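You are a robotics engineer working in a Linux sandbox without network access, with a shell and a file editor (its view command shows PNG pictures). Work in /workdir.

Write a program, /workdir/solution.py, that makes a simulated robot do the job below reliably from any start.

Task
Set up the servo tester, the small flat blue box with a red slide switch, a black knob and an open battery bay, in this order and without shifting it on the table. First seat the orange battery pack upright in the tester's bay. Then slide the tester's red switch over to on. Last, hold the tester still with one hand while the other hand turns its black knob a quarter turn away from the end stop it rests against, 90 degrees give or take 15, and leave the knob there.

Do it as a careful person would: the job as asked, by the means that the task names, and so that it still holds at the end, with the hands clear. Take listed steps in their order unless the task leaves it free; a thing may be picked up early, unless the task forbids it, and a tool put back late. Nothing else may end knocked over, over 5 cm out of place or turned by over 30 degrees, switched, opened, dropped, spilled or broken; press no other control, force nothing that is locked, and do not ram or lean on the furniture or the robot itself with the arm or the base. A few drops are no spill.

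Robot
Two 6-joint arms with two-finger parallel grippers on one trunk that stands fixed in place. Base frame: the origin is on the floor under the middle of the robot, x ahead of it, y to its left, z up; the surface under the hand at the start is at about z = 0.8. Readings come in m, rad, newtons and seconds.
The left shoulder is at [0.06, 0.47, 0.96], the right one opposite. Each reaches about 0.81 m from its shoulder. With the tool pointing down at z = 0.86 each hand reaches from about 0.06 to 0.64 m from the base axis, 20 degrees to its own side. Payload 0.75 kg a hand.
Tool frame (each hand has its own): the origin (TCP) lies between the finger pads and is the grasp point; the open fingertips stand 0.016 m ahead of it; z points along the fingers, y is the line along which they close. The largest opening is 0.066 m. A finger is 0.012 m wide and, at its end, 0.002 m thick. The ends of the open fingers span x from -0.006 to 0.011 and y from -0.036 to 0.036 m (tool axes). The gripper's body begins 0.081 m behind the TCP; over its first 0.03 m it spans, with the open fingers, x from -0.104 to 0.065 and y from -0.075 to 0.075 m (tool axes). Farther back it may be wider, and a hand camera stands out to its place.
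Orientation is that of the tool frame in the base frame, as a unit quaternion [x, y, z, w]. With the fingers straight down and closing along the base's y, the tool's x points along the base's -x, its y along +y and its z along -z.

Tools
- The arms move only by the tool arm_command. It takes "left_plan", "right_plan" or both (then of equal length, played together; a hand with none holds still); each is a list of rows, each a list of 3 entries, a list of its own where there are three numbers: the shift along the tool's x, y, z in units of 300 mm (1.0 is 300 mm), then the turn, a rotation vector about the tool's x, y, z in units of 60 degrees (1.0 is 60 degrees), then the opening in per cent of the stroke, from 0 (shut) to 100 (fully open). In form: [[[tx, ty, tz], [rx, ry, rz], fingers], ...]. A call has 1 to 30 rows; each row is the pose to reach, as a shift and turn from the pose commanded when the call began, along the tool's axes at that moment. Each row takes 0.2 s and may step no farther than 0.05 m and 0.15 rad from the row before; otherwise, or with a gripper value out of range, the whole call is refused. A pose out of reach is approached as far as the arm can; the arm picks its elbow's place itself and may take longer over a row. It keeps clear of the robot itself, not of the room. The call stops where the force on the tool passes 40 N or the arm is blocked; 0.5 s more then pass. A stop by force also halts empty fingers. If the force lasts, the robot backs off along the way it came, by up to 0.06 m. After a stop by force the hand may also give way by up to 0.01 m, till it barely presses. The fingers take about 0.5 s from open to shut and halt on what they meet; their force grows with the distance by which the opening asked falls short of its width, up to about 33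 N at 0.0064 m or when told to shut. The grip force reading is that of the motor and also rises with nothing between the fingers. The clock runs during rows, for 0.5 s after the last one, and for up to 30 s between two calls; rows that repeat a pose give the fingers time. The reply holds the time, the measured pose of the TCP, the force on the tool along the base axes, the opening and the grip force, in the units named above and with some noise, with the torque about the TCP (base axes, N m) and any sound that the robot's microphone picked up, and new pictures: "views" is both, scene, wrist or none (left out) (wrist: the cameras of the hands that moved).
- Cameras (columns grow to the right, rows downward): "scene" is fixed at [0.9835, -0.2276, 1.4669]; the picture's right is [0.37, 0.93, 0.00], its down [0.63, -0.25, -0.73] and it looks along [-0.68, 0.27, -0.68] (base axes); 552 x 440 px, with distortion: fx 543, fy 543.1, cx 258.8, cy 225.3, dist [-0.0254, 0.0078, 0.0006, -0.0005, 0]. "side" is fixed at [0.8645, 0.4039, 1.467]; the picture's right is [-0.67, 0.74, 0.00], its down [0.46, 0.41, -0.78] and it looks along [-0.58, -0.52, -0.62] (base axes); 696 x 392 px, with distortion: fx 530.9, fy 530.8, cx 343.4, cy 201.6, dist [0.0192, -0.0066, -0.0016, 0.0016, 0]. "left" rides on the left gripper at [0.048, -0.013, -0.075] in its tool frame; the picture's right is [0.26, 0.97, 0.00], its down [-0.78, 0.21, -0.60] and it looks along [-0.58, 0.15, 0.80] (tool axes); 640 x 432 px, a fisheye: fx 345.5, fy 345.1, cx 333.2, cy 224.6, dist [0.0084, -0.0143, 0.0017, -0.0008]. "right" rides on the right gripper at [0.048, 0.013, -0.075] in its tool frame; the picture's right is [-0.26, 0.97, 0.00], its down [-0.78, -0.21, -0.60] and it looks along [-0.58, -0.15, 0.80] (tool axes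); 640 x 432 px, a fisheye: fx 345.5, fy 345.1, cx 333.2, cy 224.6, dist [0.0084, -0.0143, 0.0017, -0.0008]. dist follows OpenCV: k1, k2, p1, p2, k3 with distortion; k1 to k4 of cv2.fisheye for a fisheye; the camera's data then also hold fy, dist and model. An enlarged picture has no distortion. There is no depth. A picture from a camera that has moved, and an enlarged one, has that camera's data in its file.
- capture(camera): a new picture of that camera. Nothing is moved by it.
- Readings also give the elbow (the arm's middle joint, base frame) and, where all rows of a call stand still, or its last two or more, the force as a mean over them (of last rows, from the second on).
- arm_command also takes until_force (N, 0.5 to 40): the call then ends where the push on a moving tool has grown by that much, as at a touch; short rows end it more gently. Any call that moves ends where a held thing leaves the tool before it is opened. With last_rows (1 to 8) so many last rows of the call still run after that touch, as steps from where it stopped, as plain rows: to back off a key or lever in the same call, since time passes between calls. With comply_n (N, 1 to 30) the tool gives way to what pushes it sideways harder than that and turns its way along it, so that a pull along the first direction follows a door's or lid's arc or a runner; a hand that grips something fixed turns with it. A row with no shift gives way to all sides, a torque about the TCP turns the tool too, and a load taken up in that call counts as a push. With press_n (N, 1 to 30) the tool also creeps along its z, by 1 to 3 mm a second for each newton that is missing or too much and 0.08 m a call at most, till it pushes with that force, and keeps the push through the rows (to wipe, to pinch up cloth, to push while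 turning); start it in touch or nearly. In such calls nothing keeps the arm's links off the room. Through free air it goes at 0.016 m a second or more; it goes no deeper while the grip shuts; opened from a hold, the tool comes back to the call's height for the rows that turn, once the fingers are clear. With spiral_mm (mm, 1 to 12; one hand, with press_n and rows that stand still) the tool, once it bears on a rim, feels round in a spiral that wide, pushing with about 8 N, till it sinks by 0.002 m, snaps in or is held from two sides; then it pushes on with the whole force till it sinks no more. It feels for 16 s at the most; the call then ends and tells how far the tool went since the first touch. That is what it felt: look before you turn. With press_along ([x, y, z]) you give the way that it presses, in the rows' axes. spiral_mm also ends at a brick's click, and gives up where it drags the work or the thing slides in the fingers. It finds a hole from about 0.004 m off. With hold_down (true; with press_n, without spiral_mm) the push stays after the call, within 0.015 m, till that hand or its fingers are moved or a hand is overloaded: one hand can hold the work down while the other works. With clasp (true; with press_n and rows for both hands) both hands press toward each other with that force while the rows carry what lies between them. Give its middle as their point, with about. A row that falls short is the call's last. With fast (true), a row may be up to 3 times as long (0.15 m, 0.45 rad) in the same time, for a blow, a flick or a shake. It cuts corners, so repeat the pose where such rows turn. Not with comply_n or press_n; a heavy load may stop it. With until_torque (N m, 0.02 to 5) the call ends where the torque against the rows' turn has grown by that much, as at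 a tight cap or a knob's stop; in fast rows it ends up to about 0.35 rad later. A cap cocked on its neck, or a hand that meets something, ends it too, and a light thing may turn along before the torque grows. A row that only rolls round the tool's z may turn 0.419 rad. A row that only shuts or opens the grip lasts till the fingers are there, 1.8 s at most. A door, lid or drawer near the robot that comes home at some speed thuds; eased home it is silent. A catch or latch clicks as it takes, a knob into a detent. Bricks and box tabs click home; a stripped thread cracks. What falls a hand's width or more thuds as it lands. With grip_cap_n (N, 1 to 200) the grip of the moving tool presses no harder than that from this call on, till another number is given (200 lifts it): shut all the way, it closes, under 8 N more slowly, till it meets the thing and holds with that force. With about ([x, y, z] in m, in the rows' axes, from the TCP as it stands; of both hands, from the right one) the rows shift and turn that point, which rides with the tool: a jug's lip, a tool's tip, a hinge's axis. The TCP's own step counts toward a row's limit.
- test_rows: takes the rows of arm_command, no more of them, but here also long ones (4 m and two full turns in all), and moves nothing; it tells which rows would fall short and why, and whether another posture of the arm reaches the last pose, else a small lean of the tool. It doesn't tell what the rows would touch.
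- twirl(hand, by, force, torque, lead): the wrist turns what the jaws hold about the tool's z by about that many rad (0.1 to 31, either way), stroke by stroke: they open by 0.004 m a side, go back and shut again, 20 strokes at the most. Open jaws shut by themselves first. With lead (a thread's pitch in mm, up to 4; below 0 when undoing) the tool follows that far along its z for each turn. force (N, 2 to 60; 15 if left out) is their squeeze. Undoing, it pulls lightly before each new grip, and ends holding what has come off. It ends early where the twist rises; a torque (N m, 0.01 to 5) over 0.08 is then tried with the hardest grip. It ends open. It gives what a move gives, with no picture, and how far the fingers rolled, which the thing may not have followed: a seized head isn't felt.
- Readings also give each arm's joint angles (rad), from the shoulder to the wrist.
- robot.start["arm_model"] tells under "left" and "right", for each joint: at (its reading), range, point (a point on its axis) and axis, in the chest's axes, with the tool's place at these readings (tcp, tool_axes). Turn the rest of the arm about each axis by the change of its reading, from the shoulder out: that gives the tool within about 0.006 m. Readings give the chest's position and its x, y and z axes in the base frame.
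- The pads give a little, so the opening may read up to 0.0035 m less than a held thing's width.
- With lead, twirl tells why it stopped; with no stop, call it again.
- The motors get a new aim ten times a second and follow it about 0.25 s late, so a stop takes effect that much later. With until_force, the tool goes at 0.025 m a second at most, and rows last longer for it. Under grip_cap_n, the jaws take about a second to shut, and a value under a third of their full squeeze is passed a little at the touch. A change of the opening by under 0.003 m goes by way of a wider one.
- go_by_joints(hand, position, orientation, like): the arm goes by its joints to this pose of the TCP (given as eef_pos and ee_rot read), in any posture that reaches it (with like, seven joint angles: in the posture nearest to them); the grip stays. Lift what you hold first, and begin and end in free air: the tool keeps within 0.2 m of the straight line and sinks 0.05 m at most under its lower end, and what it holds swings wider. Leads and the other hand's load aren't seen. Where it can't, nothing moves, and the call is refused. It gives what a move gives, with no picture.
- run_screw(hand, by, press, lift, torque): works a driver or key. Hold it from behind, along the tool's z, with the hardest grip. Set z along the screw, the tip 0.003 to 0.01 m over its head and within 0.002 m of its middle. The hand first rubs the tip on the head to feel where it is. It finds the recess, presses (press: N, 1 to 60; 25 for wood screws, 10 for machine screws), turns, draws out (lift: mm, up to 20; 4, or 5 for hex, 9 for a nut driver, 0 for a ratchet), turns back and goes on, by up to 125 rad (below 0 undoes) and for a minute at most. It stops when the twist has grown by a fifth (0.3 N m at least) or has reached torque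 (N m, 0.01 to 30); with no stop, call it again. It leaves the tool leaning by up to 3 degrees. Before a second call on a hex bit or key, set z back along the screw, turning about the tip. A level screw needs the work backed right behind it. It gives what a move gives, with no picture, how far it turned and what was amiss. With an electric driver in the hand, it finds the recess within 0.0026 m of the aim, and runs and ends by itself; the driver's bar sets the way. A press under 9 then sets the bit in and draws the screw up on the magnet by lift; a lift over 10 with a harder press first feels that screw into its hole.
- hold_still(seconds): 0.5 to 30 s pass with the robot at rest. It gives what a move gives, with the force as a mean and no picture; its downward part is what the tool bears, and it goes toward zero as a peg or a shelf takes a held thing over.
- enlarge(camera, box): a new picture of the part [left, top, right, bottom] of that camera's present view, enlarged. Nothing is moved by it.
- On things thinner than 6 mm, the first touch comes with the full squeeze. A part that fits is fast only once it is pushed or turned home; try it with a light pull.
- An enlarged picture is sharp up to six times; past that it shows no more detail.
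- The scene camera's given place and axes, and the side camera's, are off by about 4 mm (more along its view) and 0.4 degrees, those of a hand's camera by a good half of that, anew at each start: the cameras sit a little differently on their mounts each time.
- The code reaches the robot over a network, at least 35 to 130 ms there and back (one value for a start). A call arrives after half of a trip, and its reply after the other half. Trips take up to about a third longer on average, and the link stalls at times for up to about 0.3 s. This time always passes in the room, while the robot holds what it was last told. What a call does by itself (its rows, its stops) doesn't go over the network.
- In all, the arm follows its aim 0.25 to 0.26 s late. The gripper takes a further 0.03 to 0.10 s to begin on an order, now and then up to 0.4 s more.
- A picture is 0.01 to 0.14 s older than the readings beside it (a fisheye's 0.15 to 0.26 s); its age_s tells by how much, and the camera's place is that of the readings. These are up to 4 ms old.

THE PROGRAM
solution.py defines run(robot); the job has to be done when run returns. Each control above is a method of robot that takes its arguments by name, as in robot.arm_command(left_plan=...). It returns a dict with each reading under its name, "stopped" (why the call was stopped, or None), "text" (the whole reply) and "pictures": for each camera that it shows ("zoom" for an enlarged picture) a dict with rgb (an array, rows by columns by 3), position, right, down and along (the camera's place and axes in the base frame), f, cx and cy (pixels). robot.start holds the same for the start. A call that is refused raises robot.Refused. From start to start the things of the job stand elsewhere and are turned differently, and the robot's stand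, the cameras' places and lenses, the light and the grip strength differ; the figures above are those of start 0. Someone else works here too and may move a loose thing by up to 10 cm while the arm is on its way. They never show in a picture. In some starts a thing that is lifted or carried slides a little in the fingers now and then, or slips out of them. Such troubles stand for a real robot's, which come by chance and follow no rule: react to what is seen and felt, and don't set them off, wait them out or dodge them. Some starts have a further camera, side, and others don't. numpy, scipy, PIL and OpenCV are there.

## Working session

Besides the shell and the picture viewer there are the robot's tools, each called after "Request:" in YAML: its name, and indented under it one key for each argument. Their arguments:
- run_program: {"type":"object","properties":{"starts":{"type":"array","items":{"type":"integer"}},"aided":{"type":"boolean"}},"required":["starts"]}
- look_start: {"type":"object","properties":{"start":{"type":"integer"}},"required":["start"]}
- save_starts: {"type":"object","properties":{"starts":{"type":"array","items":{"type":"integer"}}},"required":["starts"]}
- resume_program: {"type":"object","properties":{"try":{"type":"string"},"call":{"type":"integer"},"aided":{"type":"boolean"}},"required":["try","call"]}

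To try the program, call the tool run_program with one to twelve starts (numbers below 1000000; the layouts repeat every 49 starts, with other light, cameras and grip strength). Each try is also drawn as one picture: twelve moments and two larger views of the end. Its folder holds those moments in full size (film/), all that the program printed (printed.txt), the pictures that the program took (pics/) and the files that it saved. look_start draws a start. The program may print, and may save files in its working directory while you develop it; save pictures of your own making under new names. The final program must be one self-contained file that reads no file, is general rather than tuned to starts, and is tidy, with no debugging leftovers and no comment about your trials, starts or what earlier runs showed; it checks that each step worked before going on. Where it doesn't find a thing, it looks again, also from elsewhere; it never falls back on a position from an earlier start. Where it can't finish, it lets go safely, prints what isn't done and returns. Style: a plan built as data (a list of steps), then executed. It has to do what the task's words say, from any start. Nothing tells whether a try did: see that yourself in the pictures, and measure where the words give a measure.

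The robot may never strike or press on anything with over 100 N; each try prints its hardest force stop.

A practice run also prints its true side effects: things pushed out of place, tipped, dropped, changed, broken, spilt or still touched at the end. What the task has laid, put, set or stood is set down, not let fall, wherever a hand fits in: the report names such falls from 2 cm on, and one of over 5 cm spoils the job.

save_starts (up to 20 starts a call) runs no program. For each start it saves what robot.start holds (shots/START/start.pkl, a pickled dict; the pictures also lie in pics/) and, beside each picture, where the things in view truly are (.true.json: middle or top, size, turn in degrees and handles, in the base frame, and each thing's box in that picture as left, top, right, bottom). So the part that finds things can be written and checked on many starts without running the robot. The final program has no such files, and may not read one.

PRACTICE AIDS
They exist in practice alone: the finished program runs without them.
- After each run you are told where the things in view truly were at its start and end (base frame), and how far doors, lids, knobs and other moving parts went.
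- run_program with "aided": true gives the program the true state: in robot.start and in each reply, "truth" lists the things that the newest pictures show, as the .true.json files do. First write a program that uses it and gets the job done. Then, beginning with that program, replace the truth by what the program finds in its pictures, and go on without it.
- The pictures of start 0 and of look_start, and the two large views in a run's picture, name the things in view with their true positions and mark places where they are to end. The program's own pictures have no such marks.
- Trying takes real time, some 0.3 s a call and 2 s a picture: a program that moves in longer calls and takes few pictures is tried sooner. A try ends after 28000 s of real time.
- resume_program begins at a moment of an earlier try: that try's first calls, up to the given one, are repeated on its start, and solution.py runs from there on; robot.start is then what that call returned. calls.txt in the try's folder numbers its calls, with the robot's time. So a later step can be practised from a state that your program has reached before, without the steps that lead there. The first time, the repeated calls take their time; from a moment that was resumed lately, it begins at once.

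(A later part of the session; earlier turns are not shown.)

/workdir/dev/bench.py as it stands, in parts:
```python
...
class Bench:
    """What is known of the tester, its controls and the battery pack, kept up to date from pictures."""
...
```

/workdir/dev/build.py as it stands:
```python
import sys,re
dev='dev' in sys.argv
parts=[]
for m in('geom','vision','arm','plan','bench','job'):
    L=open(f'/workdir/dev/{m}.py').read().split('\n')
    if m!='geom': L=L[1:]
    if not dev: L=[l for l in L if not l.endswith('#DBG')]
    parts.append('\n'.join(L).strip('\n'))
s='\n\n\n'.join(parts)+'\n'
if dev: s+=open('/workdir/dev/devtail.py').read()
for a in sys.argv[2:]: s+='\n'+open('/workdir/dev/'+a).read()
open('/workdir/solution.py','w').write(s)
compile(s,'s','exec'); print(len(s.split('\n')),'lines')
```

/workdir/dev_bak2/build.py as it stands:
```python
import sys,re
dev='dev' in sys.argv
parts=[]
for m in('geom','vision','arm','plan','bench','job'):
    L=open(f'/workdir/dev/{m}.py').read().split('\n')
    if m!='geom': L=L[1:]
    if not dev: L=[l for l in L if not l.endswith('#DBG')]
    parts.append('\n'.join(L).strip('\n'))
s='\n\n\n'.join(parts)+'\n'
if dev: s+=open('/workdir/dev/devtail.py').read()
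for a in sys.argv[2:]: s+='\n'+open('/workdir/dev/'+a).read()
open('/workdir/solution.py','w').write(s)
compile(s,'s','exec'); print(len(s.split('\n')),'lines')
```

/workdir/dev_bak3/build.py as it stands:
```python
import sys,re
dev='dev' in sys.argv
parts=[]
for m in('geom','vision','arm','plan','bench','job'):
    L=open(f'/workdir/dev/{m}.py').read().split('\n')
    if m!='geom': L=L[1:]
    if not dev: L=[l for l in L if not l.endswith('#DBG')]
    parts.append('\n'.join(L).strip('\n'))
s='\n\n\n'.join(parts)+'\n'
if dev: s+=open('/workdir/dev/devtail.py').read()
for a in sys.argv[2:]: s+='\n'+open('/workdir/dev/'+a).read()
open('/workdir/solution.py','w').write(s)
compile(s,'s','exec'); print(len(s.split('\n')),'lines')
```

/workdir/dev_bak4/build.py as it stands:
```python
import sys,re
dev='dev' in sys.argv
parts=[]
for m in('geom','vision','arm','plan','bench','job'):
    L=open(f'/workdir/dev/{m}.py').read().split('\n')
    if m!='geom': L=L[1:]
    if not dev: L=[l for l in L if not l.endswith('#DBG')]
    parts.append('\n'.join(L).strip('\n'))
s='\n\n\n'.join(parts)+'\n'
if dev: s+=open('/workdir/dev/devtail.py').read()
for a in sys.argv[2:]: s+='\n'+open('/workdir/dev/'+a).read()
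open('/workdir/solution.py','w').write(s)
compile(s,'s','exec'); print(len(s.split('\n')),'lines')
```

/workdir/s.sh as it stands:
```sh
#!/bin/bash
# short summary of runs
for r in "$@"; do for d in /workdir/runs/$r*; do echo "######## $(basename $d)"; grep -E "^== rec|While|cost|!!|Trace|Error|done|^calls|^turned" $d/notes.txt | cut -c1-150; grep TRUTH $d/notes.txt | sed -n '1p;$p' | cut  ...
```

Request:
run_program:
  starts: [63706,69148,74590,80035,85478,90921,96364,101807,107252,112655,118104,123556]
  aided: true

```text
start 63706: the program ran to its end; ended at 186 s after 104 calls; force stops 0; side effects: none; picture: runs/033_start63706/film.png
truly, at the start (base frame, m): battery pack middle [0.445, 0.236, 0.836], turned 107.0 degrees; servo tester bay top [0.427, 0.066, 0.822], turned -87.0 degrees; servo tester switch middle [0.381, 0.072, 0.825], slid to 0.0 (shut 0.0, open 0.012); servo tester middle [0.407, 0.027, 0.822], turned -87.0 degrees; servo tester knob middle [0.391, -0.008, 0.826], turned to -70.0 degrees (shut -70.0, open 70.0); extension lead plug middle [0.425, 0.028, 0.825], turned -87.0 degrees
truly, at the end (base frame, m): battery pack middle [0.427, 0.066, 0.858], turned 92.0 degrees; servo tester bay top [0.427, 0.066, 0.822], turned -87.0 degrees; servo tester switch middle [0.381, 0.06, 0.825], slid to 0.012 (shut 0.0, open 0.012); servo tester middle [0.407, 0.027, 0.822], turned -87.0 degrees; servo tester knob middle [0.391, -0.008, 0.826], turned to 20.5 degrees (shut -70.0, open 70.0); extension lead plug middle [0.425, 0.028, 0.825], turned -87.0 degrees; hex driver middle [0.653, -0.58, 0.804], turned 164.0 degrees
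truly, parts that move: servo tester switch slides from 0 (shut) to 12 (open) mm: 0 at the start, 0 to 12 on the way, 12 at the end; servo tester knob turns from -70 (shut) to 70 (open) degrees: -70 at the start, -70 to 20.5 on the way, 20.5 at the end; servo tester bay contact slides from 0 (shut) to 2 (open) mm: -0 at the start, -0 to 2.1 on the way, 2 at the end; throttle knob turns from -60 (shut) to 60 (open) degrees: -60 at the start, -60 to -60 on the way, -60 at the end; thrust stand arming switch slides from 0 (shut) to 12 (open) mm: 0 at the start, 0 to 0 on the way, 0 at the end
All steps are done.
calls 104 pictures 49 clock 185.4

start 69148: the program ran to its end; ended at 196 s after 112 calls; force stops 0; side effects: none; picture: runs/033_start69148/film.png
truly, at the start (base frame, m): battery pack middle [0.346, 0.279, 0.836], turned 162.0 degrees; servo tester bay top [0.495, -0.053, 0.822], turned -75.0 degrees; servo tester switch middle [0.448, -0.057, 0.825], slid to 0.0 (shut 0.0, open 0.012); servo tester middle [0.483, -0.095, 0.822], turned -75.0 degrees; servo tester knob middle [0.474, -0.133, 0.826], turned to -70.0 degrees (shut -70.0, open 70.0); extension lead plug middle [0.5, -0.091, 0.825], turned -75.0 degrees
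truly, at the end (base frame, m): battery pack middle [0.493, -0.051, 0.858], turned -76.0 degrees; servo tester bay top [0.493, -0.052, 0.822], turned -76.0 degrees; servo tester switch middle [0.45, -0.067, 0.825], slid to 0.012 (shut 0.0, open 0.012); servo tester middle [0.481, -0.094, 0.822], turned -76.0 degrees; servo tester knob middle [0.472, -0.131, 0.826], turned to 20.2 degrees (shut -70.0, open 70.0); extension lead plug middle [0.499, -0.09, 0.825], turned -76.0 degrees; hex driver middle [0.653, -0.58, 0.804], turned 164.0 degrees
truly, parts that move: servo tester switch slides from 0 (shut) to 12 (open) mm: 0 at the start, 0 to 12 on the way, 12 at the end; servo tester knob turns from -70 (shut) to 70 (open) degrees: -70 at the start, -70 to 20.2 on the way, 20.2 at the end; servo tester bay contact slides from 0 (shut) to 2 (open) mm: -0 at the start, -0 to 2.1 on the way, 2 at the end; throttle knob turns from -60 (shut) to 60 (open) degrees: -60 at the start, -60 to -60 on the way, -60 at the end; thrust stand arming switch slides from 0 (shut) to 12 (open) mm: 0 at the start, 0 to 0 on the way, 0 at the end
All steps are done.
calls 112 pictures 49 clock 195.6

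start 74590: the program ran to its end; ended at 192 s after 118 calls; force stops 0; side effects: none; picture: runs/033_start74590/film.png
truly, at the start (base frame, m): battery pack middle [0.391, 0.304, 0.836], turned -125.0 degrees; servo tester bay top [0.446, 0.08, 0.822], turned -167.0 degrees; servo tester switch middle [0.443, 0.127, 0.825], slid to 0.0 (shut 0.0, open 0.012); servo tester middle [0.404, 0.093, 0.822], turned -167.0 degrees; servo tester knob middle [0.367, 0.103, 0.826], turned to -70.0 degrees (shut -70.0, open 70.0); extension lead plug middle [0.408, 0.075, 0.825], turned -167.0 degrees; servo extension lead middle [0.641, 0.056, 0.806]
truly, at the end (base frame, m): battery pack middle [0.447, 0.079, 0.858], turned -168.0 degrees; servo tester bay top [0.446, 0.08, 0.822], turned -167.0 degrees; servo tester switch middle [0.432, 0.124, 0.825], slid to 0.012 (shut 0.0, open 0.012); servo tester middle [0.404, 0.093, 0.822], turned -167.0 degrees; servo tester knob middle [0.367, 0.103, 0.826], turned to 19.2 degrees (shut -70.0, open 70.0); extension lead plug middle [0.408, 0.075, 0.825], turned -167.0 degrees; hex driver middle [0.653, -0.58, 0.804], turned 164.0 degrees
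truly, parts that move: servo tester switch slides from 0 (shut) to 12 (open) mm: 0 at the start, 0 to 12 on the way, 12 at the end; servo tester knob turns from -70 (shut) to 70 (open) degrees: -70 at the start, -70 to 19.2 on the way, 19.2 at the end; servo tester bay contact slides from 0 (shut) to 2 (open) mm: -0 at the start, -0 to 2.1 on the way, 2 at the end; throttle knob turns from -60 (shut) to 60 (open) degrees: -60 at the start, -60 to -60 on the way, -60 at the end; thrust stand arming switch slides from 0 (shut) to 12 (open) mm: 0 at the start, 0 to 0 on the way, 0 at the end
All steps are done.
calls 118 pictures 58 clock 192.1

start 80035: the program ran to its end; ended at 196 s after 118 calls; force stops 0; side effects: none; picture: runs/033_start80035/film.png
truly, at the start (base frame, m): battery pack middle [0.423, 0.004, 0.836], turned 122.0 degrees; servo tester bay top [0.508, 0.051, 0.822], turned -22.0 degrees; servo tester switch middle [0.483, 0.012, 0.825], slid to 0.0 (shut 0.0, open 0.012); servo tester middle [0.535, 0.017, 0.822], turned -22.0 degrees; servo tester knob middle [0.56, -0.012, 0.826], turned to -70.0 degrees (shut -70.0, open 70.0); extension lead plug middle [0.542, 0.034, 0.825], turned -22.0 degrees; banana plug middle [0.694, -0.121, 0.803], turned 107.0 degrees
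truly, at the end (base frame, m): battery pack middle [0.507, 0.052, 0.858], turned 157.0 degrees; servo tester bay top [0.508, 0.052, 0.822], turned -22.0 degrees; servo tester switch middle [0.494, 0.007, 0.825], slid to 0.012 (shut 0.0, open 0.012); servo tester middle [0.535, 0.017, 0.822], turned -22.0 degrees; servo tester knob middle [0.56, -0.012, 0.826], turned to 20.7 degrees (shut -70.0, open 70.0); extension lead plug middle [0.541, 0.034, 0.825], turned -22.0 degrees
truly, parts that move: servo tester switch slides from 0 (shut) to 12 (open) mm: 0 at the start, 0 to 12 on the way, 12 at the end; servo tester knob turns from -70 (shut) to 70 (open) degrees: -70 at the start, -70 to 20.7 on the way, 20.7 at the end; servo tester bay contact slides from 0 (shut) to 2 (open) mm: -0 at the start, -0 to 2.1 on the way, 2 at the end; throttle knob turns from -60 (shut) to 60 (open) degrees: -60 at the start, -60 to -60 on the way, -60 at the end; thrust stand arming switch slides from 0 (shut) to 12 (open) mm: 0 at the start, 0 to 0 on the way, 0 at the end; thrust stand guard lid turns from 0 (shut) to 105 (open) degrees: -0 at the start, -0 to -0 on the way, -0 at the end; test propeller turns from 0 (shut) to 360 (open) degrees: 0 at the start, 0 to 0 on the way, 0 at the end
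All steps are done.
calls 118 pictures 57 clock 196.2

start 85478: the program ran to its end; ended at 197 s after 111 calls; force stops 0; side effects: none; picture: runs/033_start85478/film.png
truly, at the start (base frame, m): battery pack middle [0.577, 0.19, 0.836], turned -16.0 degrees; servo tester bay top [0.466, 0.117, 0.822], turned -34.0 degrees; servo tester switch middle [0.433, 0.084, 0.825], slid to 0.0 (shut 0.0, open 0.012); servo tester middle [0.485, 0.078, 0.822], turned -34.0 degrees; servo tester knob middle [0.503, 0.044, 0.826], turned to -70.0 degrees (shut -70.0, open 70.0)
truly, at the end (base frame, m): battery pack middle [0.464, 0.118, 0.858], turned -34.0 degrees; servo tester bay top [0.465, 0.118, 0.822], turned -34.0 degrees; servo tester switch middle [0.442, 0.077, 0.825], slid to 0.012 (shut 0.0, open 0.012); servo tester middle [0.484, 0.078, 0.822], turned -34.0 degrees; servo tester knob middle [0.502, 0.044, 0.826], turned to 21.7 degrees (shut -70.0, open 70.0); extension lead plug middle [0.494, 0.093, 0.825], turned -34.0 degrees
truly, parts that move: servo tester switch slides from 0 (shut) to 12 (open) mm: 0 at the start, 0 to 12 on the way, 12 at the end; servo tester knob turns from -70 (shut) to 70 (open) degrees: -70 at the start, -70 to 21.7 on the way, 21.7 at the end; servo tester bay contact slides from 0 (shut) to 2 (open) mm: -0 at the start, -0 to -0 on the way, -0 at the end; throttle knob turns from -60 (shut) to 60 (open) degrees: -60 at the start, -60 to -60 on the way, -60 at the end; thrust stand arming switch slides from 0 (shut) to 12 (open) mm: 0 at the start, 0 to 0 on the way, 0 at the end
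All steps are done.
calls 111 pictures 49 clock 197.1

start 90921: the program ran to its end; ended at 202 s after 116 calls; force stops 0; side effects: none; picture: runs/033_start90921/film.png
truly, at the start (base frame, m): battery pack middle [0.314, 0.1, 0.836], turned -167.0 degrees; servo tester bay top [0.459, 0.068, 0.822], turned 1.0 degrees; servo tester switch middle [0.451, 0.022, 0.825], slid to 0.0 (shut 0.0, open 0.012); servo tester middle [0.497, 0.047, 0.822], turned 1.0 degrees; servo tester knob middle [0.531, 0.029, 0.826], turned to -70.0 degrees (shut -70.0, open 70.0)
truly, at the end (base frame, m): battery pack middle [0.459, 0.067, 0.858], turned -178.0 degrees; servo tester bay top [0.458, 0.067, 0.822], turned 2.0 degrees; servo tester switch middle [0.464, 0.022, 0.825], slid to 0.012 (shut 0.0, open 0.012); servo tester middle [0.497, 0.047, 0.822], turned 2.0 degrees; servo tester knob middle [0.531, 0.03, 0.826], turned to 21.5 degrees (shut -70.0, open 70.0); extension lead plug middle [0.496, 0.065, 0.825], turned 2.0 degrees
truly, parts that move: servo tester switch slides from 0 (shut) to 12 (open) mm: 0 at the start, 0 to 12 on the way, 12 at the end; servo tester knob turns from -70 (shut) to 70 (open) degrees: -70 at the start, -70 to 21.5 on the way, 21.5 at the end; servo tester bay contact slides from 0 (shut) to 2 (open) mm: -0 at the start, -0 to -0 on the way, -0 at the end; throttle knob turns from -60 (shut) to 60 (open) degrees: -60 at the start, -60 to -60 on the way, -60 at the end; thrust stand arming switch slides from 0 (shut) to 12 (open) mm: 0 at the start, 0 to 0 on the way, 0 at the end; thrust stand guard lid turns from 0 (shut) to 105 (open) degrees: -0 at the start, -0 to -0 on the way, -0 at the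 end; test propeller turns from 0 (shut) to 360 (open) degrees: 0 at the start, 0 to 0 on the way, 0 at the end
All steps are done.
calls 116 pictures 55 clock 201.9

start 96364: the program ran to its end; ended at 204 s after 119 calls; force stops 0; side effects: none; picture: runs/033_start96364/film.png
truly, at the start (base frame, m): battery pack middle [0.418, 0.209, 0.836], turned 149.0 degrees; servo tester bay top [0.437, -0.043, 0.822], turned -86.0 degrees; servo tester switch middle [0.391, -0.038, 0.825], slid to 0.0 (shut 0.0, open 0.012); servo tester middle [0.418, -0.082, 0.822], turned -86.0 degrees; servo tester knob middle [0.403, -0.117, 0.826], turned to -70.0 degrees (shut -70.0, open 70.0); extension lead plug middle [0.436, -0.081, 0.825], turned -86.0 degrees
truly, at the end (base frame, m): battery pack middle [0.437, -0.042, 0.858], turned -84.0 degrees; servo tester bay top [0.436, -0.042, 0.822], turned -86.0 degrees; servo tester switch middle [0.39, -0.049, 0.825], slid to 0.012 (shut 0.0, open 0.012); servo tester middle [0.417, -0.081, 0.822], turned -86.0 degrees; servo tester knob middle [0.401, -0.116, 0.826], turned to 19.2 degrees (shut -70.0, open 70.0); extension lead plug middle [0.434, -0.08, 0.825], turned -86.0 degrees
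truly, parts that move: servo tester switch slides from 0 (shut) to 12 (open) mm: 0 at the start, 0 to 12 on the way, 12 at the end; servo tester knob turns from -70 (shut) to 70 (open) degrees: -70 at the start, -70 to 19.2 on the way, 19.2 at the end; servo tester bay contact slides from 0 (shut) to 2 (open) mm: -0 at the start, -0 to 2 on the way, 2 at the end; thrust stand arming switch slides from 0 (shut) to 12 (open) mm: 0 at the start, 0 to 0 on the way, 0 at the end; throttle knob turns from -60 (shut) to 60 (open) degrees: -60 at the start, -60 to -60 on the way, -60 at the end
All steps are done.
calls 119 pictures 57 clock 203.3

start 101807: the program ran to its end; ended at 203 s after 124 calls; force stops 0; side effects: none; picture: runs/033_start101807/film.png
truly, at the start (base frame, m): battery pack middle [0.542, 0.12, 0.836], turned -162.0 degrees; servo tester bay top [0.402, 0.029, 0.822], turned -3.0 degrees; servo tester switch middle [0.392, -0.017, 0.825], slid to 0.0 (shut 0.0, open 0.012); servo tester middle [0.439, 0.005, 0.822], turned -3.0 degrees; servo tester knob middle [0.472, -0.015, 0.826], turned to -70.0 degrees (shut -70.0, open 70.0); extension lead plug middle [0.44, 0.023, 0.825], turned -3.0 degrees
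truly, at the end (base frame, m): battery pack middle [0.402, 0.028, 0.858], turned 176.0 degrees; servo tester bay top [0.401, 0.029, 0.822], turned -3.0 degrees; servo tester switch middle [0.403, -0.017, 0.825], slid to 0.012 (shut 0.0, open 0.012); servo tester middle [0.438, 0.005, 0.822], turned -3.0 degrees; servo tester knob middle [0.471, -0.014, 0.826], turned to 19.7 degrees (shut -70.0, open 70.0); extension lead plug middle [0.439, 0.023, 0.825], turned -3.0 degrees
truly, parts that move: servo tester switch slides from 0 (shut) to 12 (open) mm: 0 at the start, 0 to 12 on the way, 12 at the end; servo tester knob turns from -70 (shut) to 70 (open) degrees: -70 at the start, -70 to 19.7 on the way, 19.7 at the end; servo tester bay contact slides from 0 (shut) to 2 (open) mm: -0 at the start, -0 to 2.1 on the way, 2 at the end; throttle knob turns from -60 (shut) to 60 (open) degrees: -60 at the start, -60 to -60 on the way, -60 at the end; thrust stand arming switch slides from 0 (shut) to 12 (open) mm: 0 at the start, 0 to 0 on the way, 0 at the end
All steps are done.
calls 124 pictures 60 clock 203.1

start 107252: the program ran to its end; ended at 187 s after 106 calls; force stops 0; side effects: none; picture: runs/033_start107252/film.png
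truly, at the start (base frame, m): battery pack middle [0.502, 0.099, 0.836], turned 172.0 degrees; servo tester bay top [0.42, -0.05, 0.822], turned 110.0 degrees; servo tester switch middle [0.466, -0.042, 0.825], slid to 0.0 (shut 0.0, open 0.012); servo tester middle [0.428, -0.007, 0.822], turned 110.0 degrees; servo tester knob middle [0.433, 0.031, 0.826], turned to -70.0 degrees (shut -70.0, open 70.0); extension lead plug middle [0.411, -0.013, 0.825], turned 110.0 degrees; servo extension lead middle [0.617, -0.029, 0.808]
truly, at the end (base frame, m): battery pack middle [0.419, -0.051, 0.858], turned 109.0 degrees; servo tester bay top [0.42, -0.051, 0.822], turned 109.0 degrees; servo tester switch middle [0.462, -0.032, 0.825], slid to 0.012 (shut 0.0, open 0.012); servo tester middle [0.428, -0.008, 0.822], turned 109.0 degrees; servo tester knob middle [0.434, 0.03, 0.826], turned to 20.1 degrees (shut -70.0, open 70.0); extension lead plug middle [0.411, -0.014, 0.825], turned 109.0 degrees
truly, parts that move: servo tester switch slides from 0 (shut) to 12 (open) mm: 0 at the start, 0 to 12 on the way, 12 at the end; servo tester knob turns from -70 (shut) to 70 (open) degrees: -70 at the start, -70 to 20.1 on the way, 20.1 at the end; servo tester bay contact slides from 0 (shut) to 2 (open) mm: -0 at the start, -0 to 2.1 on the way, 2 at the end; throttle knob turns from -60 (shut) to 60 (open) degrees: -60 at the start, -60 to -60 on the way, -60 at the end; thrust stand arming switch slides from 0 (shut) to 12 (open) mm: 0 at the start, 0 to 0 on the way, 0 at the end
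All steps are done.
calls 106 pictures 48 clock 186.3

start 112655: the program ran to its end; ended at 216 s after 130 calls; force stops 0; side effects: none; picture: runs/033_start112655/film.png
truly, at the start (base frame, m): battery pack middle [0.529, 0.154, 0.836], turned -133.0 degrees; servo tester bay top [0.436, -0.046, 0.822], turned 99.0 degrees; servo tester switch middle [0.483, -0.047, 0.825], slid to 0.0 (shut 0.0, open 0.012); servo tester middle [0.452, -0.005, 0.822], turned 99.0 degrees; servo tester knob middle [0.465, 0.031, 0.826], turned to -70.0 degrees (shut -70.0, open 70.0); extension lead plug middle [0.434, -0.008, 0.825], turned 99.0 degrees; servo extension lead middle [0.608, 0.076, 0.813]
truly, at the end (base frame, m): battery pack middle [0.437, -0.046, 0.858], turned 99.0 degrees; servo tester bay top [0.436, -0.046, 0.822], turned 99.0 degrees; servo tester switch middle [0.481, -0.035, 0.825], slid to 0.012 (shut 0.0, open 0.012); servo tester middle [0.452, -0.005, 0.822], turned 99.0 degrees; servo tester knob middle [0.464, 0.031, 0.826], turned to 20.3 degrees (shut -70.0, open 70.0); extension lead plug middle [0.434, -0.008, 0.825], turned 99.0 degrees; servo extension lead middle [0.608, 0.076, 0.813]
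truly, parts that move: servo tester switch slides from 0 (shut) to 12 (open) mm: 0 at the start, 0 to 12 on the way, 12 at the end; servo tester knob turns from -70 (shut) to 70 (open) degrees: -70 at the start, -70 to 20.4 on the way, 20.3 at the end; servo tester bay contact slides from 0 (shut) to 2 (open) mm: -0 at the start, -0 to 2.1 on the way, 2 at the end; throttle knob turns from -60 (shut) to 60 (open) degrees: -60 at the start, -60 to -60 on the way, -60 at the end; thrust stand arming switch slides from 0 (shut) to 12 (open) mm: 0 at the start, 0 to 0 on the way, 0 at the end
All steps are done.
calls 130 pictures 63 clock 215.8

start 118104: the program ran to its end; ended at 213 s after 113 calls; force stops 0; side effects: none; picture: runs/033_start118104/film.png
truly, at the start (base frame, m): battery pack middle [0.517, 0.262, 0.836], turned 24.0 degrees; servo tester bay top [0.553, 0.077, 0.822], turned -65.0 degrees; servo tester switch middle [0.508, 0.065, 0.825], slid to 0.0 (shut 0.0, open 0.012); servo tester middle [0.549, 0.033, 0.822], turned -65.0 degrees; servo tester knob middle [0.547, -0.005, 0.826], turned to -70.0 degrees (shut -70.0, open 70.0); extension lead plug middle [0.565, 0.04, 0.825], turned -65.0 degrees
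truly, at the end (base frame, m): battery pack middle [0.553, 0.077, 0.858], turned -66.0 degrees; servo tester bay top [0.552, 0.078, 0.822], turned -66.0 degrees; servo tester switch middle [0.512, 0.055, 0.825], slid to 0.012 (shut 0.0, open 0.012); servo tester middle [0.548, 0.034, 0.822], turned -66.0 degrees; servo tester knob middle [0.545, -0.005, 0.826], turned to 20.1 degrees (shut -70.0, open 70.0); extension lead plug middle [0.564, 0.041, 0.825], turned -66.0 degrees
truly, parts that move: servo tester switch slides from 0 (shut) to 12 (open) mm: 0 at the start, 0 to 12 on the way, 12 at the end; servo tester knob turns from -70 (shut) to 70 (open) degrees: -70 at the start, -70 to 20.2 on the way, 20.1 at the end; servo tester bay contact slides from 0 (shut) to 2 (open) mm: -0 at the start, -0 to 2.1 on the way, 2 at the end; throttle knob turns from -60 (shut) to 60 (open) degrees: -60 at the start, -60 to -60 on the way, -60 at the end; thrust stand arming switch slides from 0 (shut) to 12 (open) mm: 0 at the start, 0 to 0 on the way, 0 at the end
All steps are done.
calls 113 pictures 49 clock 212.5

start 123556: the program ran to its end; ended at 251 s after 153 calls; force stops 0; side effects: none; picture: runs/033_start123556/film.png
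truly, at the start (base frame, m): battery pack middle [0.58, 0.151, 0.836], turned -48.0 degrees; servo tester bay top [0.499, -0.119, 0.822], turned -139.0 degrees; servo tester switch middle [0.475, -0.079, 0.825], slid to 0.0 (shut 0.0, open 0.012); servo tester middle [0.456, -0.127, 0.822], turned -139.0 degrees; servo tester knob middle [0.418, -0.135, 0.826], turned to -70.0 degrees (shut -70.0, open 70.0); extension lead plug middle [0.468, -0.141, 0.825], turned -139.0 degrees
truly, at the end (base frame, m): battery pack middle [0.5, -0.12, 0.858], turned -140.0 degrees; servo tester bay top [0.499, -0.119, 0.822], turned -139.0 degrees; servo tester switch middle [0.466, -0.087, 0.825], slid to 0.012 (shut 0.0, open 0.012); servo tester middle [0.456, -0.127, 0.822], turned -139.0 degrees; servo tester knob middle [0.418, -0.136, 0.826], turned to 20.2 degrees (shut -70.0, open 70.0); extension lead plug middle [0.467, -0.141, 0.825], turned -139.0 degrees
truly, parts that move: servo tester switch slides from 0 (shut) to 12 (open) mm: 0 at the start, 0 to 12 on the way, 12 at the end; servo tester knob turns from -70 (shut) to 70 (open) degrees: -70 at the start, -70 to 20.2 on the way, 20.2 at the end; servo tester bay contact slides from 0 (shut) to 2 (open) mm: -0 at the start, -0 to 2.1 on the way, 2 at the end; thrust stand arming switch slides from 0 (shut) to 12 (open) mm: 0 at the start, 0 to 0 on the way, 0 at the end; throttle knob turns from -60 (shut) to 60 (open) degrees: -60 at the start, -60 to -60 on the way, -60 at the end; thrust stand guard lid turns from 0 (shut) to 105 (open) degrees: -0 at the start, -0 to -0 on the way, -0 at the end
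All steps are done.
calls 153 pictures 69 clock 250.5
```

```bash
cd /workdir; ./s.sh 033 | grep -v TRUTH | grep -vE "^ *(battery|pack)" | cut -c1-170; python3 dev/shifts.py 033
```

```text
######## 033_start101807
carry cost 0.9 l tilt24 bank -0 bend0.81 lift1.03 > l tilt24 bank -0 bend1.08 lift0.85 width 0.022 at 6 seat
slide cost 0.1 r tilt12 bank -3 bend1.07 lift0.89 0 z [ 0.11  0.18 -0.98] tips [[-61.0, -20.0, 24.0], [-61.0, -20.0, 24.0]] room 15
turn cost 1.9 r tilt32 bank  0 bend0.79 lift1.11 -45 hold l tilt30 bank-10 bend1.06 lift0.95 [52. 35. 23.]
turned 44.845196249753585 holder [1.5 0.6 1.4 | -0.1 0.2 -0.3]
turned 89.93465878991645 holder [1.7 0.6 1.3 | -0.1 0.2 -0.3]
All steps are done.
calls 124 pictures 60 clock 203.1
 ry pack ([0.542, 0.12, 0.836], -162.0, 0);  switch 0.0;  tester ([0.439, 0.005, 0.822], -3.0, 0); er knob -70.0
 ry pack ([0.402, 0.028, 0.858], 176.0, 0);  switch 0.012;  tester ([0.438, 0.005, 0.822], -3.0, 0); er knob 19.7
######## 033_start107252
carry cost 1.0 l tilt30 bank -0 bend1.21 lift0.84 > l tilt30 bank -0 bend0.92 lift0.95 width 0.022 at 6 seat
slide cost 0.6 r tilt 4 bank  3 bend0.84 lift1.02 0.066 z [ 0.01 -0.07 -1.  ] tips [[-117.0, 12.0, 20.0], [-63.0, -25.0, 23.0]] room 10
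turn cost 1.4 l tilt28 bank  0 bend1.24 lift0.85 -90 hold r tilt30 bank 19 bend0.97 lift1.00 [-54. -27.  23.]
turned 89.79088876323932 holder [1.6 -0.9 1.4 | -0.2 0.1 0.5]
All steps are done.
calls 106 pictures 48 clock 186.3
 ry pack ([0.502, 0.099, 0.836], 172.0, 0);  switch 0.0;  tester ([0.428, -0.007, 0.822], 110.0, 0); er knob -70.0
 ry pack ([0.419, -0.051, 0.858], 109.0, 0);  switch 0.012;  tester ([0.428, -0.008, 0.822], 109.0, 0); er knob 20.1
######## 033_start112655
carry cost 1.4 l tilt30 bank  0 bend0.80 lift1.06 > l tilt30 bank -0 bend0.83 lift1.00 width 0.022 at 6 seat
slide cost 0.6 r tilt20 bank 20 bend0.97 lift0.96 0 z [ 0.32 -0.13 -0.94] tips [[-60.0, -26.0, 24.0], [-60.0, -26.0, 24.0]] room 13
turn cost 1.7 l tilt18 bank -8 bend0.78 lift1.06 -90 hold r tilt48 bank 29 bend1.34 lift0.88 [-55. -27.  25.]
turned 91.08891709573017 holder [2.1 -1.2 1.6 | 0.2 0.2 0.4]
All steps are done.
calls 130 pictures 63 clock 215.8
 ry pack ([0.529, 0.154, 0.836], -133.0, 0);  switch 0.0;  tester ([0.452, -0.005, 0.822], 99.0, 0); er knob -70.0
 ry pack ([0.437, -0.046, 0.858], 99.0, 0);  switch 0.012;  tester ([0.452, -0.005, 0.822], 99.0, 0); er knob 20.3
######## 033_start118104
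carry cost 1.1 l tilt30 bank -0 bend1.50 lift0.68 > l tilt30 bank -0 bend0.86 lift0.98 width 0.022 at 6 seat
slide cost 0.1 l tilt20 bank  5 bend1.04 lift0.92 0 z [ 0.29  0.18 -0.94] tips [[-61.0, -21.0, 25.0], [-61.0, -21.0, 25.0]] room 15
turn cost 2.1 r tilt40 bank  0 bend0.80 lift1.11 -45 hold l tilt40 bank  0 bend1.27 lift0.87 [-54. -18.  24.]
turned 45.171108954899324 holder [0.7 -0.4 1.7 | 0.1 0.2 -0.2]
turned 90.0486442277319 holder [1.5 -0.6 1.4 | 0.2 0.2 -0.1]
All steps are done.
calls 113 pictures 49 clock 212.5
 ry pack ([0.517, 0.262, 0.836], 24.0, 0);  switch 0.0;  tester ([0.549, 0.033, 0.822], -65.0, 0); er knob -70.0
 ry pack ([0.553, 0.077, 0.858], -66.0, 0);  switch 0.012;  tester ([0.548, 0.034, 0.822], -66.0, 0); er knob 20.1
######## 033_start123556
carry cost 2.9 l tilt18 bank -0 bend0.81 lift1.02 > l tilt18 bank  0 bend1.12 lift0.86 width 0.022 at 6 [0.36 0.  ]
carry cost 0.4 r tilt12 bank  0 bend1.00 lift0.91 > r tilt12 bank -0 bend0.98 lift0.88 width 0.022 at 6 seat
slide cost 0.4 r tilt16 bank -8 bend0.91 lift0.99 0 z [-0.26  0.1  -0.96] tips [[-65.0, -23.0, 24.0], [-65.0, -23.0, 24.0]] room 9
turn cost 1.5 r tilt 8 bank  0 bend1.36 lift0.73 -90 hold l tilt54 bank-16 bend0.87 lift1.16 [-55. -30.  25.]
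turned 90.1440145897321 holder [2.7 1.0 0.2 | -0.2 0.3 -0.6]
All steps are done.
calls 153 pictures 69 clock 250.5
 ry pack ([0.58, 0.151, 0.836], -48.0, 0);  switch 0.0;  tester ([0.456, -0.127, 0.822], -139.0, 0); er knob -70.0
 ry pack ([0.5, -0.12, 0.858], -140.0, 0);  switch 0.012;  tester ([0.456, -0.127, 0.822], -139.0, 0); er knob 20.2
######## 033_start63706
carry cost 0.3 l tilt 6 bank  0 bend1.51 lift0.62 > l tilt 6 bank -0 bend0.95 lift0.89 width 0.022 at 6 seat
slide cost 0.1 l tilt16 bank  0 bend1.47 lift0.68 0 z [ 0.17  0.22 -0.96] tips [[-62.0, -19.0, 24.0], [-62.0, -19.0, 24.0]] room 14
turn cost 1.3 r tilt12 bank  0 bend0.95 lift0.96 -90 hold l tilt48 bank-29 bend1.78 lift0.67 [-54. -17.  25.]
turned 90.22849383297635 holder [3.0 1.1 1.6 | -0.4 0.5 -0.5]
All steps are done.
calls 104 pictures 49 clock 185.4
 ry pack ([0.445, 0.236, 0.836], 107.0, 0);  switch 0.0;  tester ([0.407, 0.027, 0.822], -87.0, 0); er knob -70.0
 ry pack ([0.427, 0.066, 0.858], 92.0, 0);  switch 0.012;  tester ([0.407, 0.027, 0.822], -87.0, 0); er knob 20.5
######## 033_start69148
carry cost 2.0 l tilt42 bank  0 bend1.31 lift0.85 > l tilt42 bank  0 bend0.83 lift1.06 width 0.022 at 6 seat
slide cost 0.1 r tilt12 bank  0 bend0.93 lift0.97 0 z [-0.06  0.2  -0.98] tips [[-63.0, -19.0, 24.0], [-63.0, -19.0, 24.0]] room 10
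turn cost 1.2 r tilt 8 bank  8 bend0.94 lift0.97 -90 hold l tilt40 bank-24 bend1.06 lift0.99 [-54. -16.  24.]
turned 90.57763467110864 holder [2.2 2.0 0.7 | -0.2 0.2 -0.6]
All steps are done.
calls 112 pictures 49 clock 195.6
 ry pack ([0.346, 0.279, 0.836], 162.0, 0);  switch 0.0;  tester ([0.483, -0.095, 0.822], -75.0, 0); er knob -70.0
 ry pack ([0.493, -0.051, 0.858], -76.0, 0);  switch 0.012;  tester ([0.481, -0.094, 0.822], -76.0, 0); er knob 20.2
######## 033_start74590
carry cost 0.5 l tilt12 bank -0 bend1.79 lift0.45 > l tilt12 bank -0 bend0.94 lift0.90 width 0.022 at 6 seat
slide cost 0.1 l tilt 8 bank  2 bend1.15 lift0.85 0 z [-0.05  0.13 -0.99] tips [[-63.0, -21.0, 23.0], [-63.0, -21.0, 23.0]] room 10
turn cost 1.7 l tilt20 bank  0 bend1.58 lift0.64 -90 hold r tilt54 bank 31 bend1.39 lift0.90 [40. 36. 25.]
turned 89.58514289996727 holder [2.2 -2.5 0.2 | 0.4 -0.1 0.4]
All steps are done.
calls 118 pictures 58 clock 192.1
 ry pack ([0.391, 0.304, 0.836], -125.0, 0);  switch 0.0;  tester ([0.404, 0.093, 0.822], -167.0, 0); er knob -70.0
 ry pack ([0.447, 0.079, 0.858], -168.0, 0);  switch 0.012;  tester ([0.404, 0.093, 0.822], -167.0, 0); er knob 19.2
######## 033_start80035
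carry cost 0.8 l tilt24 bank -0 bend1.09 lift0.89 > l tilt24 bank  0 bend0.87 lift0.96 width 0.022 at 6 seat
slide cost 0.3 r tilt28 bank -0 bend0.89 lift1.03 0 z [ 0.16  0.44 -0.88] tips [[-60.0, -18.0, 25.0], [-60.0, -18.0, 25.0]] room 18
turn cost 3.3 r tilt40 bank  0 bend0.78 lift1.13 -45 hold l tilt48 bank-47 bend0.70 lift1.21 [53. 38. 23.]
turned 46.14153523939444 holder [1.1 3.7 1.0 | -0.2 0.4 -0.7]
turned 90.85673634445655 holder [1.2 3.7 1.0 | -0.3 0.4 -0.7]
All steps are done.
calls 118 pictures 57 clock 196.2
 ry pack ([0.423, 0.004, 0.836], 122.0, 0);  switch 0.0;  tester ([0.535, 0.017, 0.822], -22.0, 0); er knob -70.0
 ry pack ([0.507, 0.052, 0.858], 157.0, 0);  switch 0.012;  tester ([0.535, 0.017, 0.822], -22.0, 0); er knob 20.7
######## 033_start85478
carry cost 0.5 l tilt12 bank  0 bend0.81 lift1.01 > l tilt12 bank -0 bend1.13 lift0.80 width 0.022 at 6 seat
slide cost 0.2 l tilt16 bank  8 bend1.31 lift0.77 0 z [ 0.26  0.09 -0.96] tips [[-60.0, -23.0, 24.0], [-60.0, -23.0, 24.0]] room 13
turn cost 2.5 r tilt40 bank  0 bend0.79 lift1.13 -45 hold l tilt40 bank-24 bend0.81 lift1.11 [61. 36. 24.]
turned 44.9924883139657 holder [3.4 0.8 1.4 | -0.2 0.6 -0.6]
turned 91.37761363333965 holder [3.7 0.5 1.4 | -0.2 0.6 -0.6]
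All steps are done.
calls 111 pictures 49 clock 197.1
 ry pack ([0.577, 0.19, 0.836], -16.0, 0);  switch 0.0;  tester ([0.485, 0.078, 0.822], -34.0, 0); er knob -70.0
 ry pack ([0.464, 0.118, 0.858], -34.0, 0);  switch 0.012;  tester ([0.484, 0.078, 0.822], -34.0, 0); er knob 21.7
######## 033_start90921
carry cost 0.6 l tilt18 bank  0 bend1.52 lift0.63 > l tilt18 bank  0 bend0.96 lift0.90 width 0.022 at 6 seat
slide cost 0.2 r tilt24 bank -0 bend0.94 lift0.99 0 z [ 0.26  0.31 -0.91] tips [[-61.0, -19.0, 25.0], [-61.0, -19.0, 25.0]] room 17
turn cost 2.7 r tilt44 bank  0 bend0.68 lift1.20 -45 hold l tilt30 bank-10 bend0.80 lift1.08 [59. 35. 23.]
turned 45.915333653034985 holder [1.7 -0.5 0.9 | 0.1 0.1 0.1]
turned 91.95874248038024 holder [1.9 -0.5 0.8 | 0.1 0.1 0.1]
All steps are done.
calls 116 pictures 55 clock 201.9
 ry pack ([0.314, 0.1, 0.836], -167.0, 0);  switch 0.0;  tester ([0.497, 0.047, 0.822], 1.0, 0); er knob -70.0
 ry pack ([0.459, 0.067, 0.858], -178.0, 0);  switch 0.012;  tester ([0.497, 0.047, 0.822], 2.0, 0); er knob 21.5
######## 033_start96364
carry cost 1.5 l tilt30 bank -0 bend0.83 lift1.05 > l tilt30 bank  0 bend0.82 lift1.01 width 0.022 at 6 seat
slide cost 0.1 r tilt 8 bank  4 bend0.97 lift0.95 0 z [-0.07  0.12 -0.99] tips [[-63.0, -21.0, 23.0], [-63.0, -21.0, 23.0]] room 10
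turn cost 1.2 r tilt 8 bank  8 bend1.22 lift0.81 -90 hold l tilt40 bank-24 bend1.28 lift0.88 [-54. -24.  24.]
turned 88.93480082192163 holder [2.5 0.8 1.1 | -0.1 0.2 -0.2]
All steps are done.
calls 119 pictures 57 clock 203.3
 ry pack ([0.418, 0.209, 0.836], 149.0, 0);  switch 0.0;  tester ([0.418, -0.082, 0.822], -86.0, 0); er knob -70.0
 ry pack ([0.437, -0.042, 0.858], -84.0, 0);  switch 0.012;  tester ([0.417, -0.081, 0.822], -86.0, 0); er knob 19.2
033_start69148 seat 0.0/0.0 slide 0.0/0.0 turn 2.2/-0.8 true 2.2/1 |  | cost 1.2 r tilt 8 bank  8 bend0.94 lift0.97 -90 hold l tilt40 bank-24 bend1.06 lift0.99 [-54. -16.  24.]
12 [[0.  0.  0.5 0.5 0. ]
 [0.  0.  1.1 1.1 1. ]
 [0.  0.  1.6 1.4 1. ]
 [0.  0.1 2.2 2.2 1. ]]
```

```bash
cd /workdir/dev; cat noside.py; cat > lookonly.py <<'E'
_find_pack, _overviews = Bench.find_pack, Bench.overviews


def _fp(self):
    self.skip = True
    try:
        _find_pack(self)
    finally:
        self.skip = False


def _ov(self):
    for name, view in _overviews(self):
        if not (getattr(self, 'skip', False) and name in self.cameras):
            yield name, view


Bench.find_pack, Bench.overviews = _fp, _ov
E
python3 build.py dev lookonly.py
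```

```text
_run0 = plain_run
def plain_run(robot):
    print('has side:', 'side' in robot.start['pictures'])
    robot.start = dict(robot.start, pictures={k: v for k, v in robot.start['pictures'].items() if k != 'side'})
    _run0(robot)
1762 lines
```

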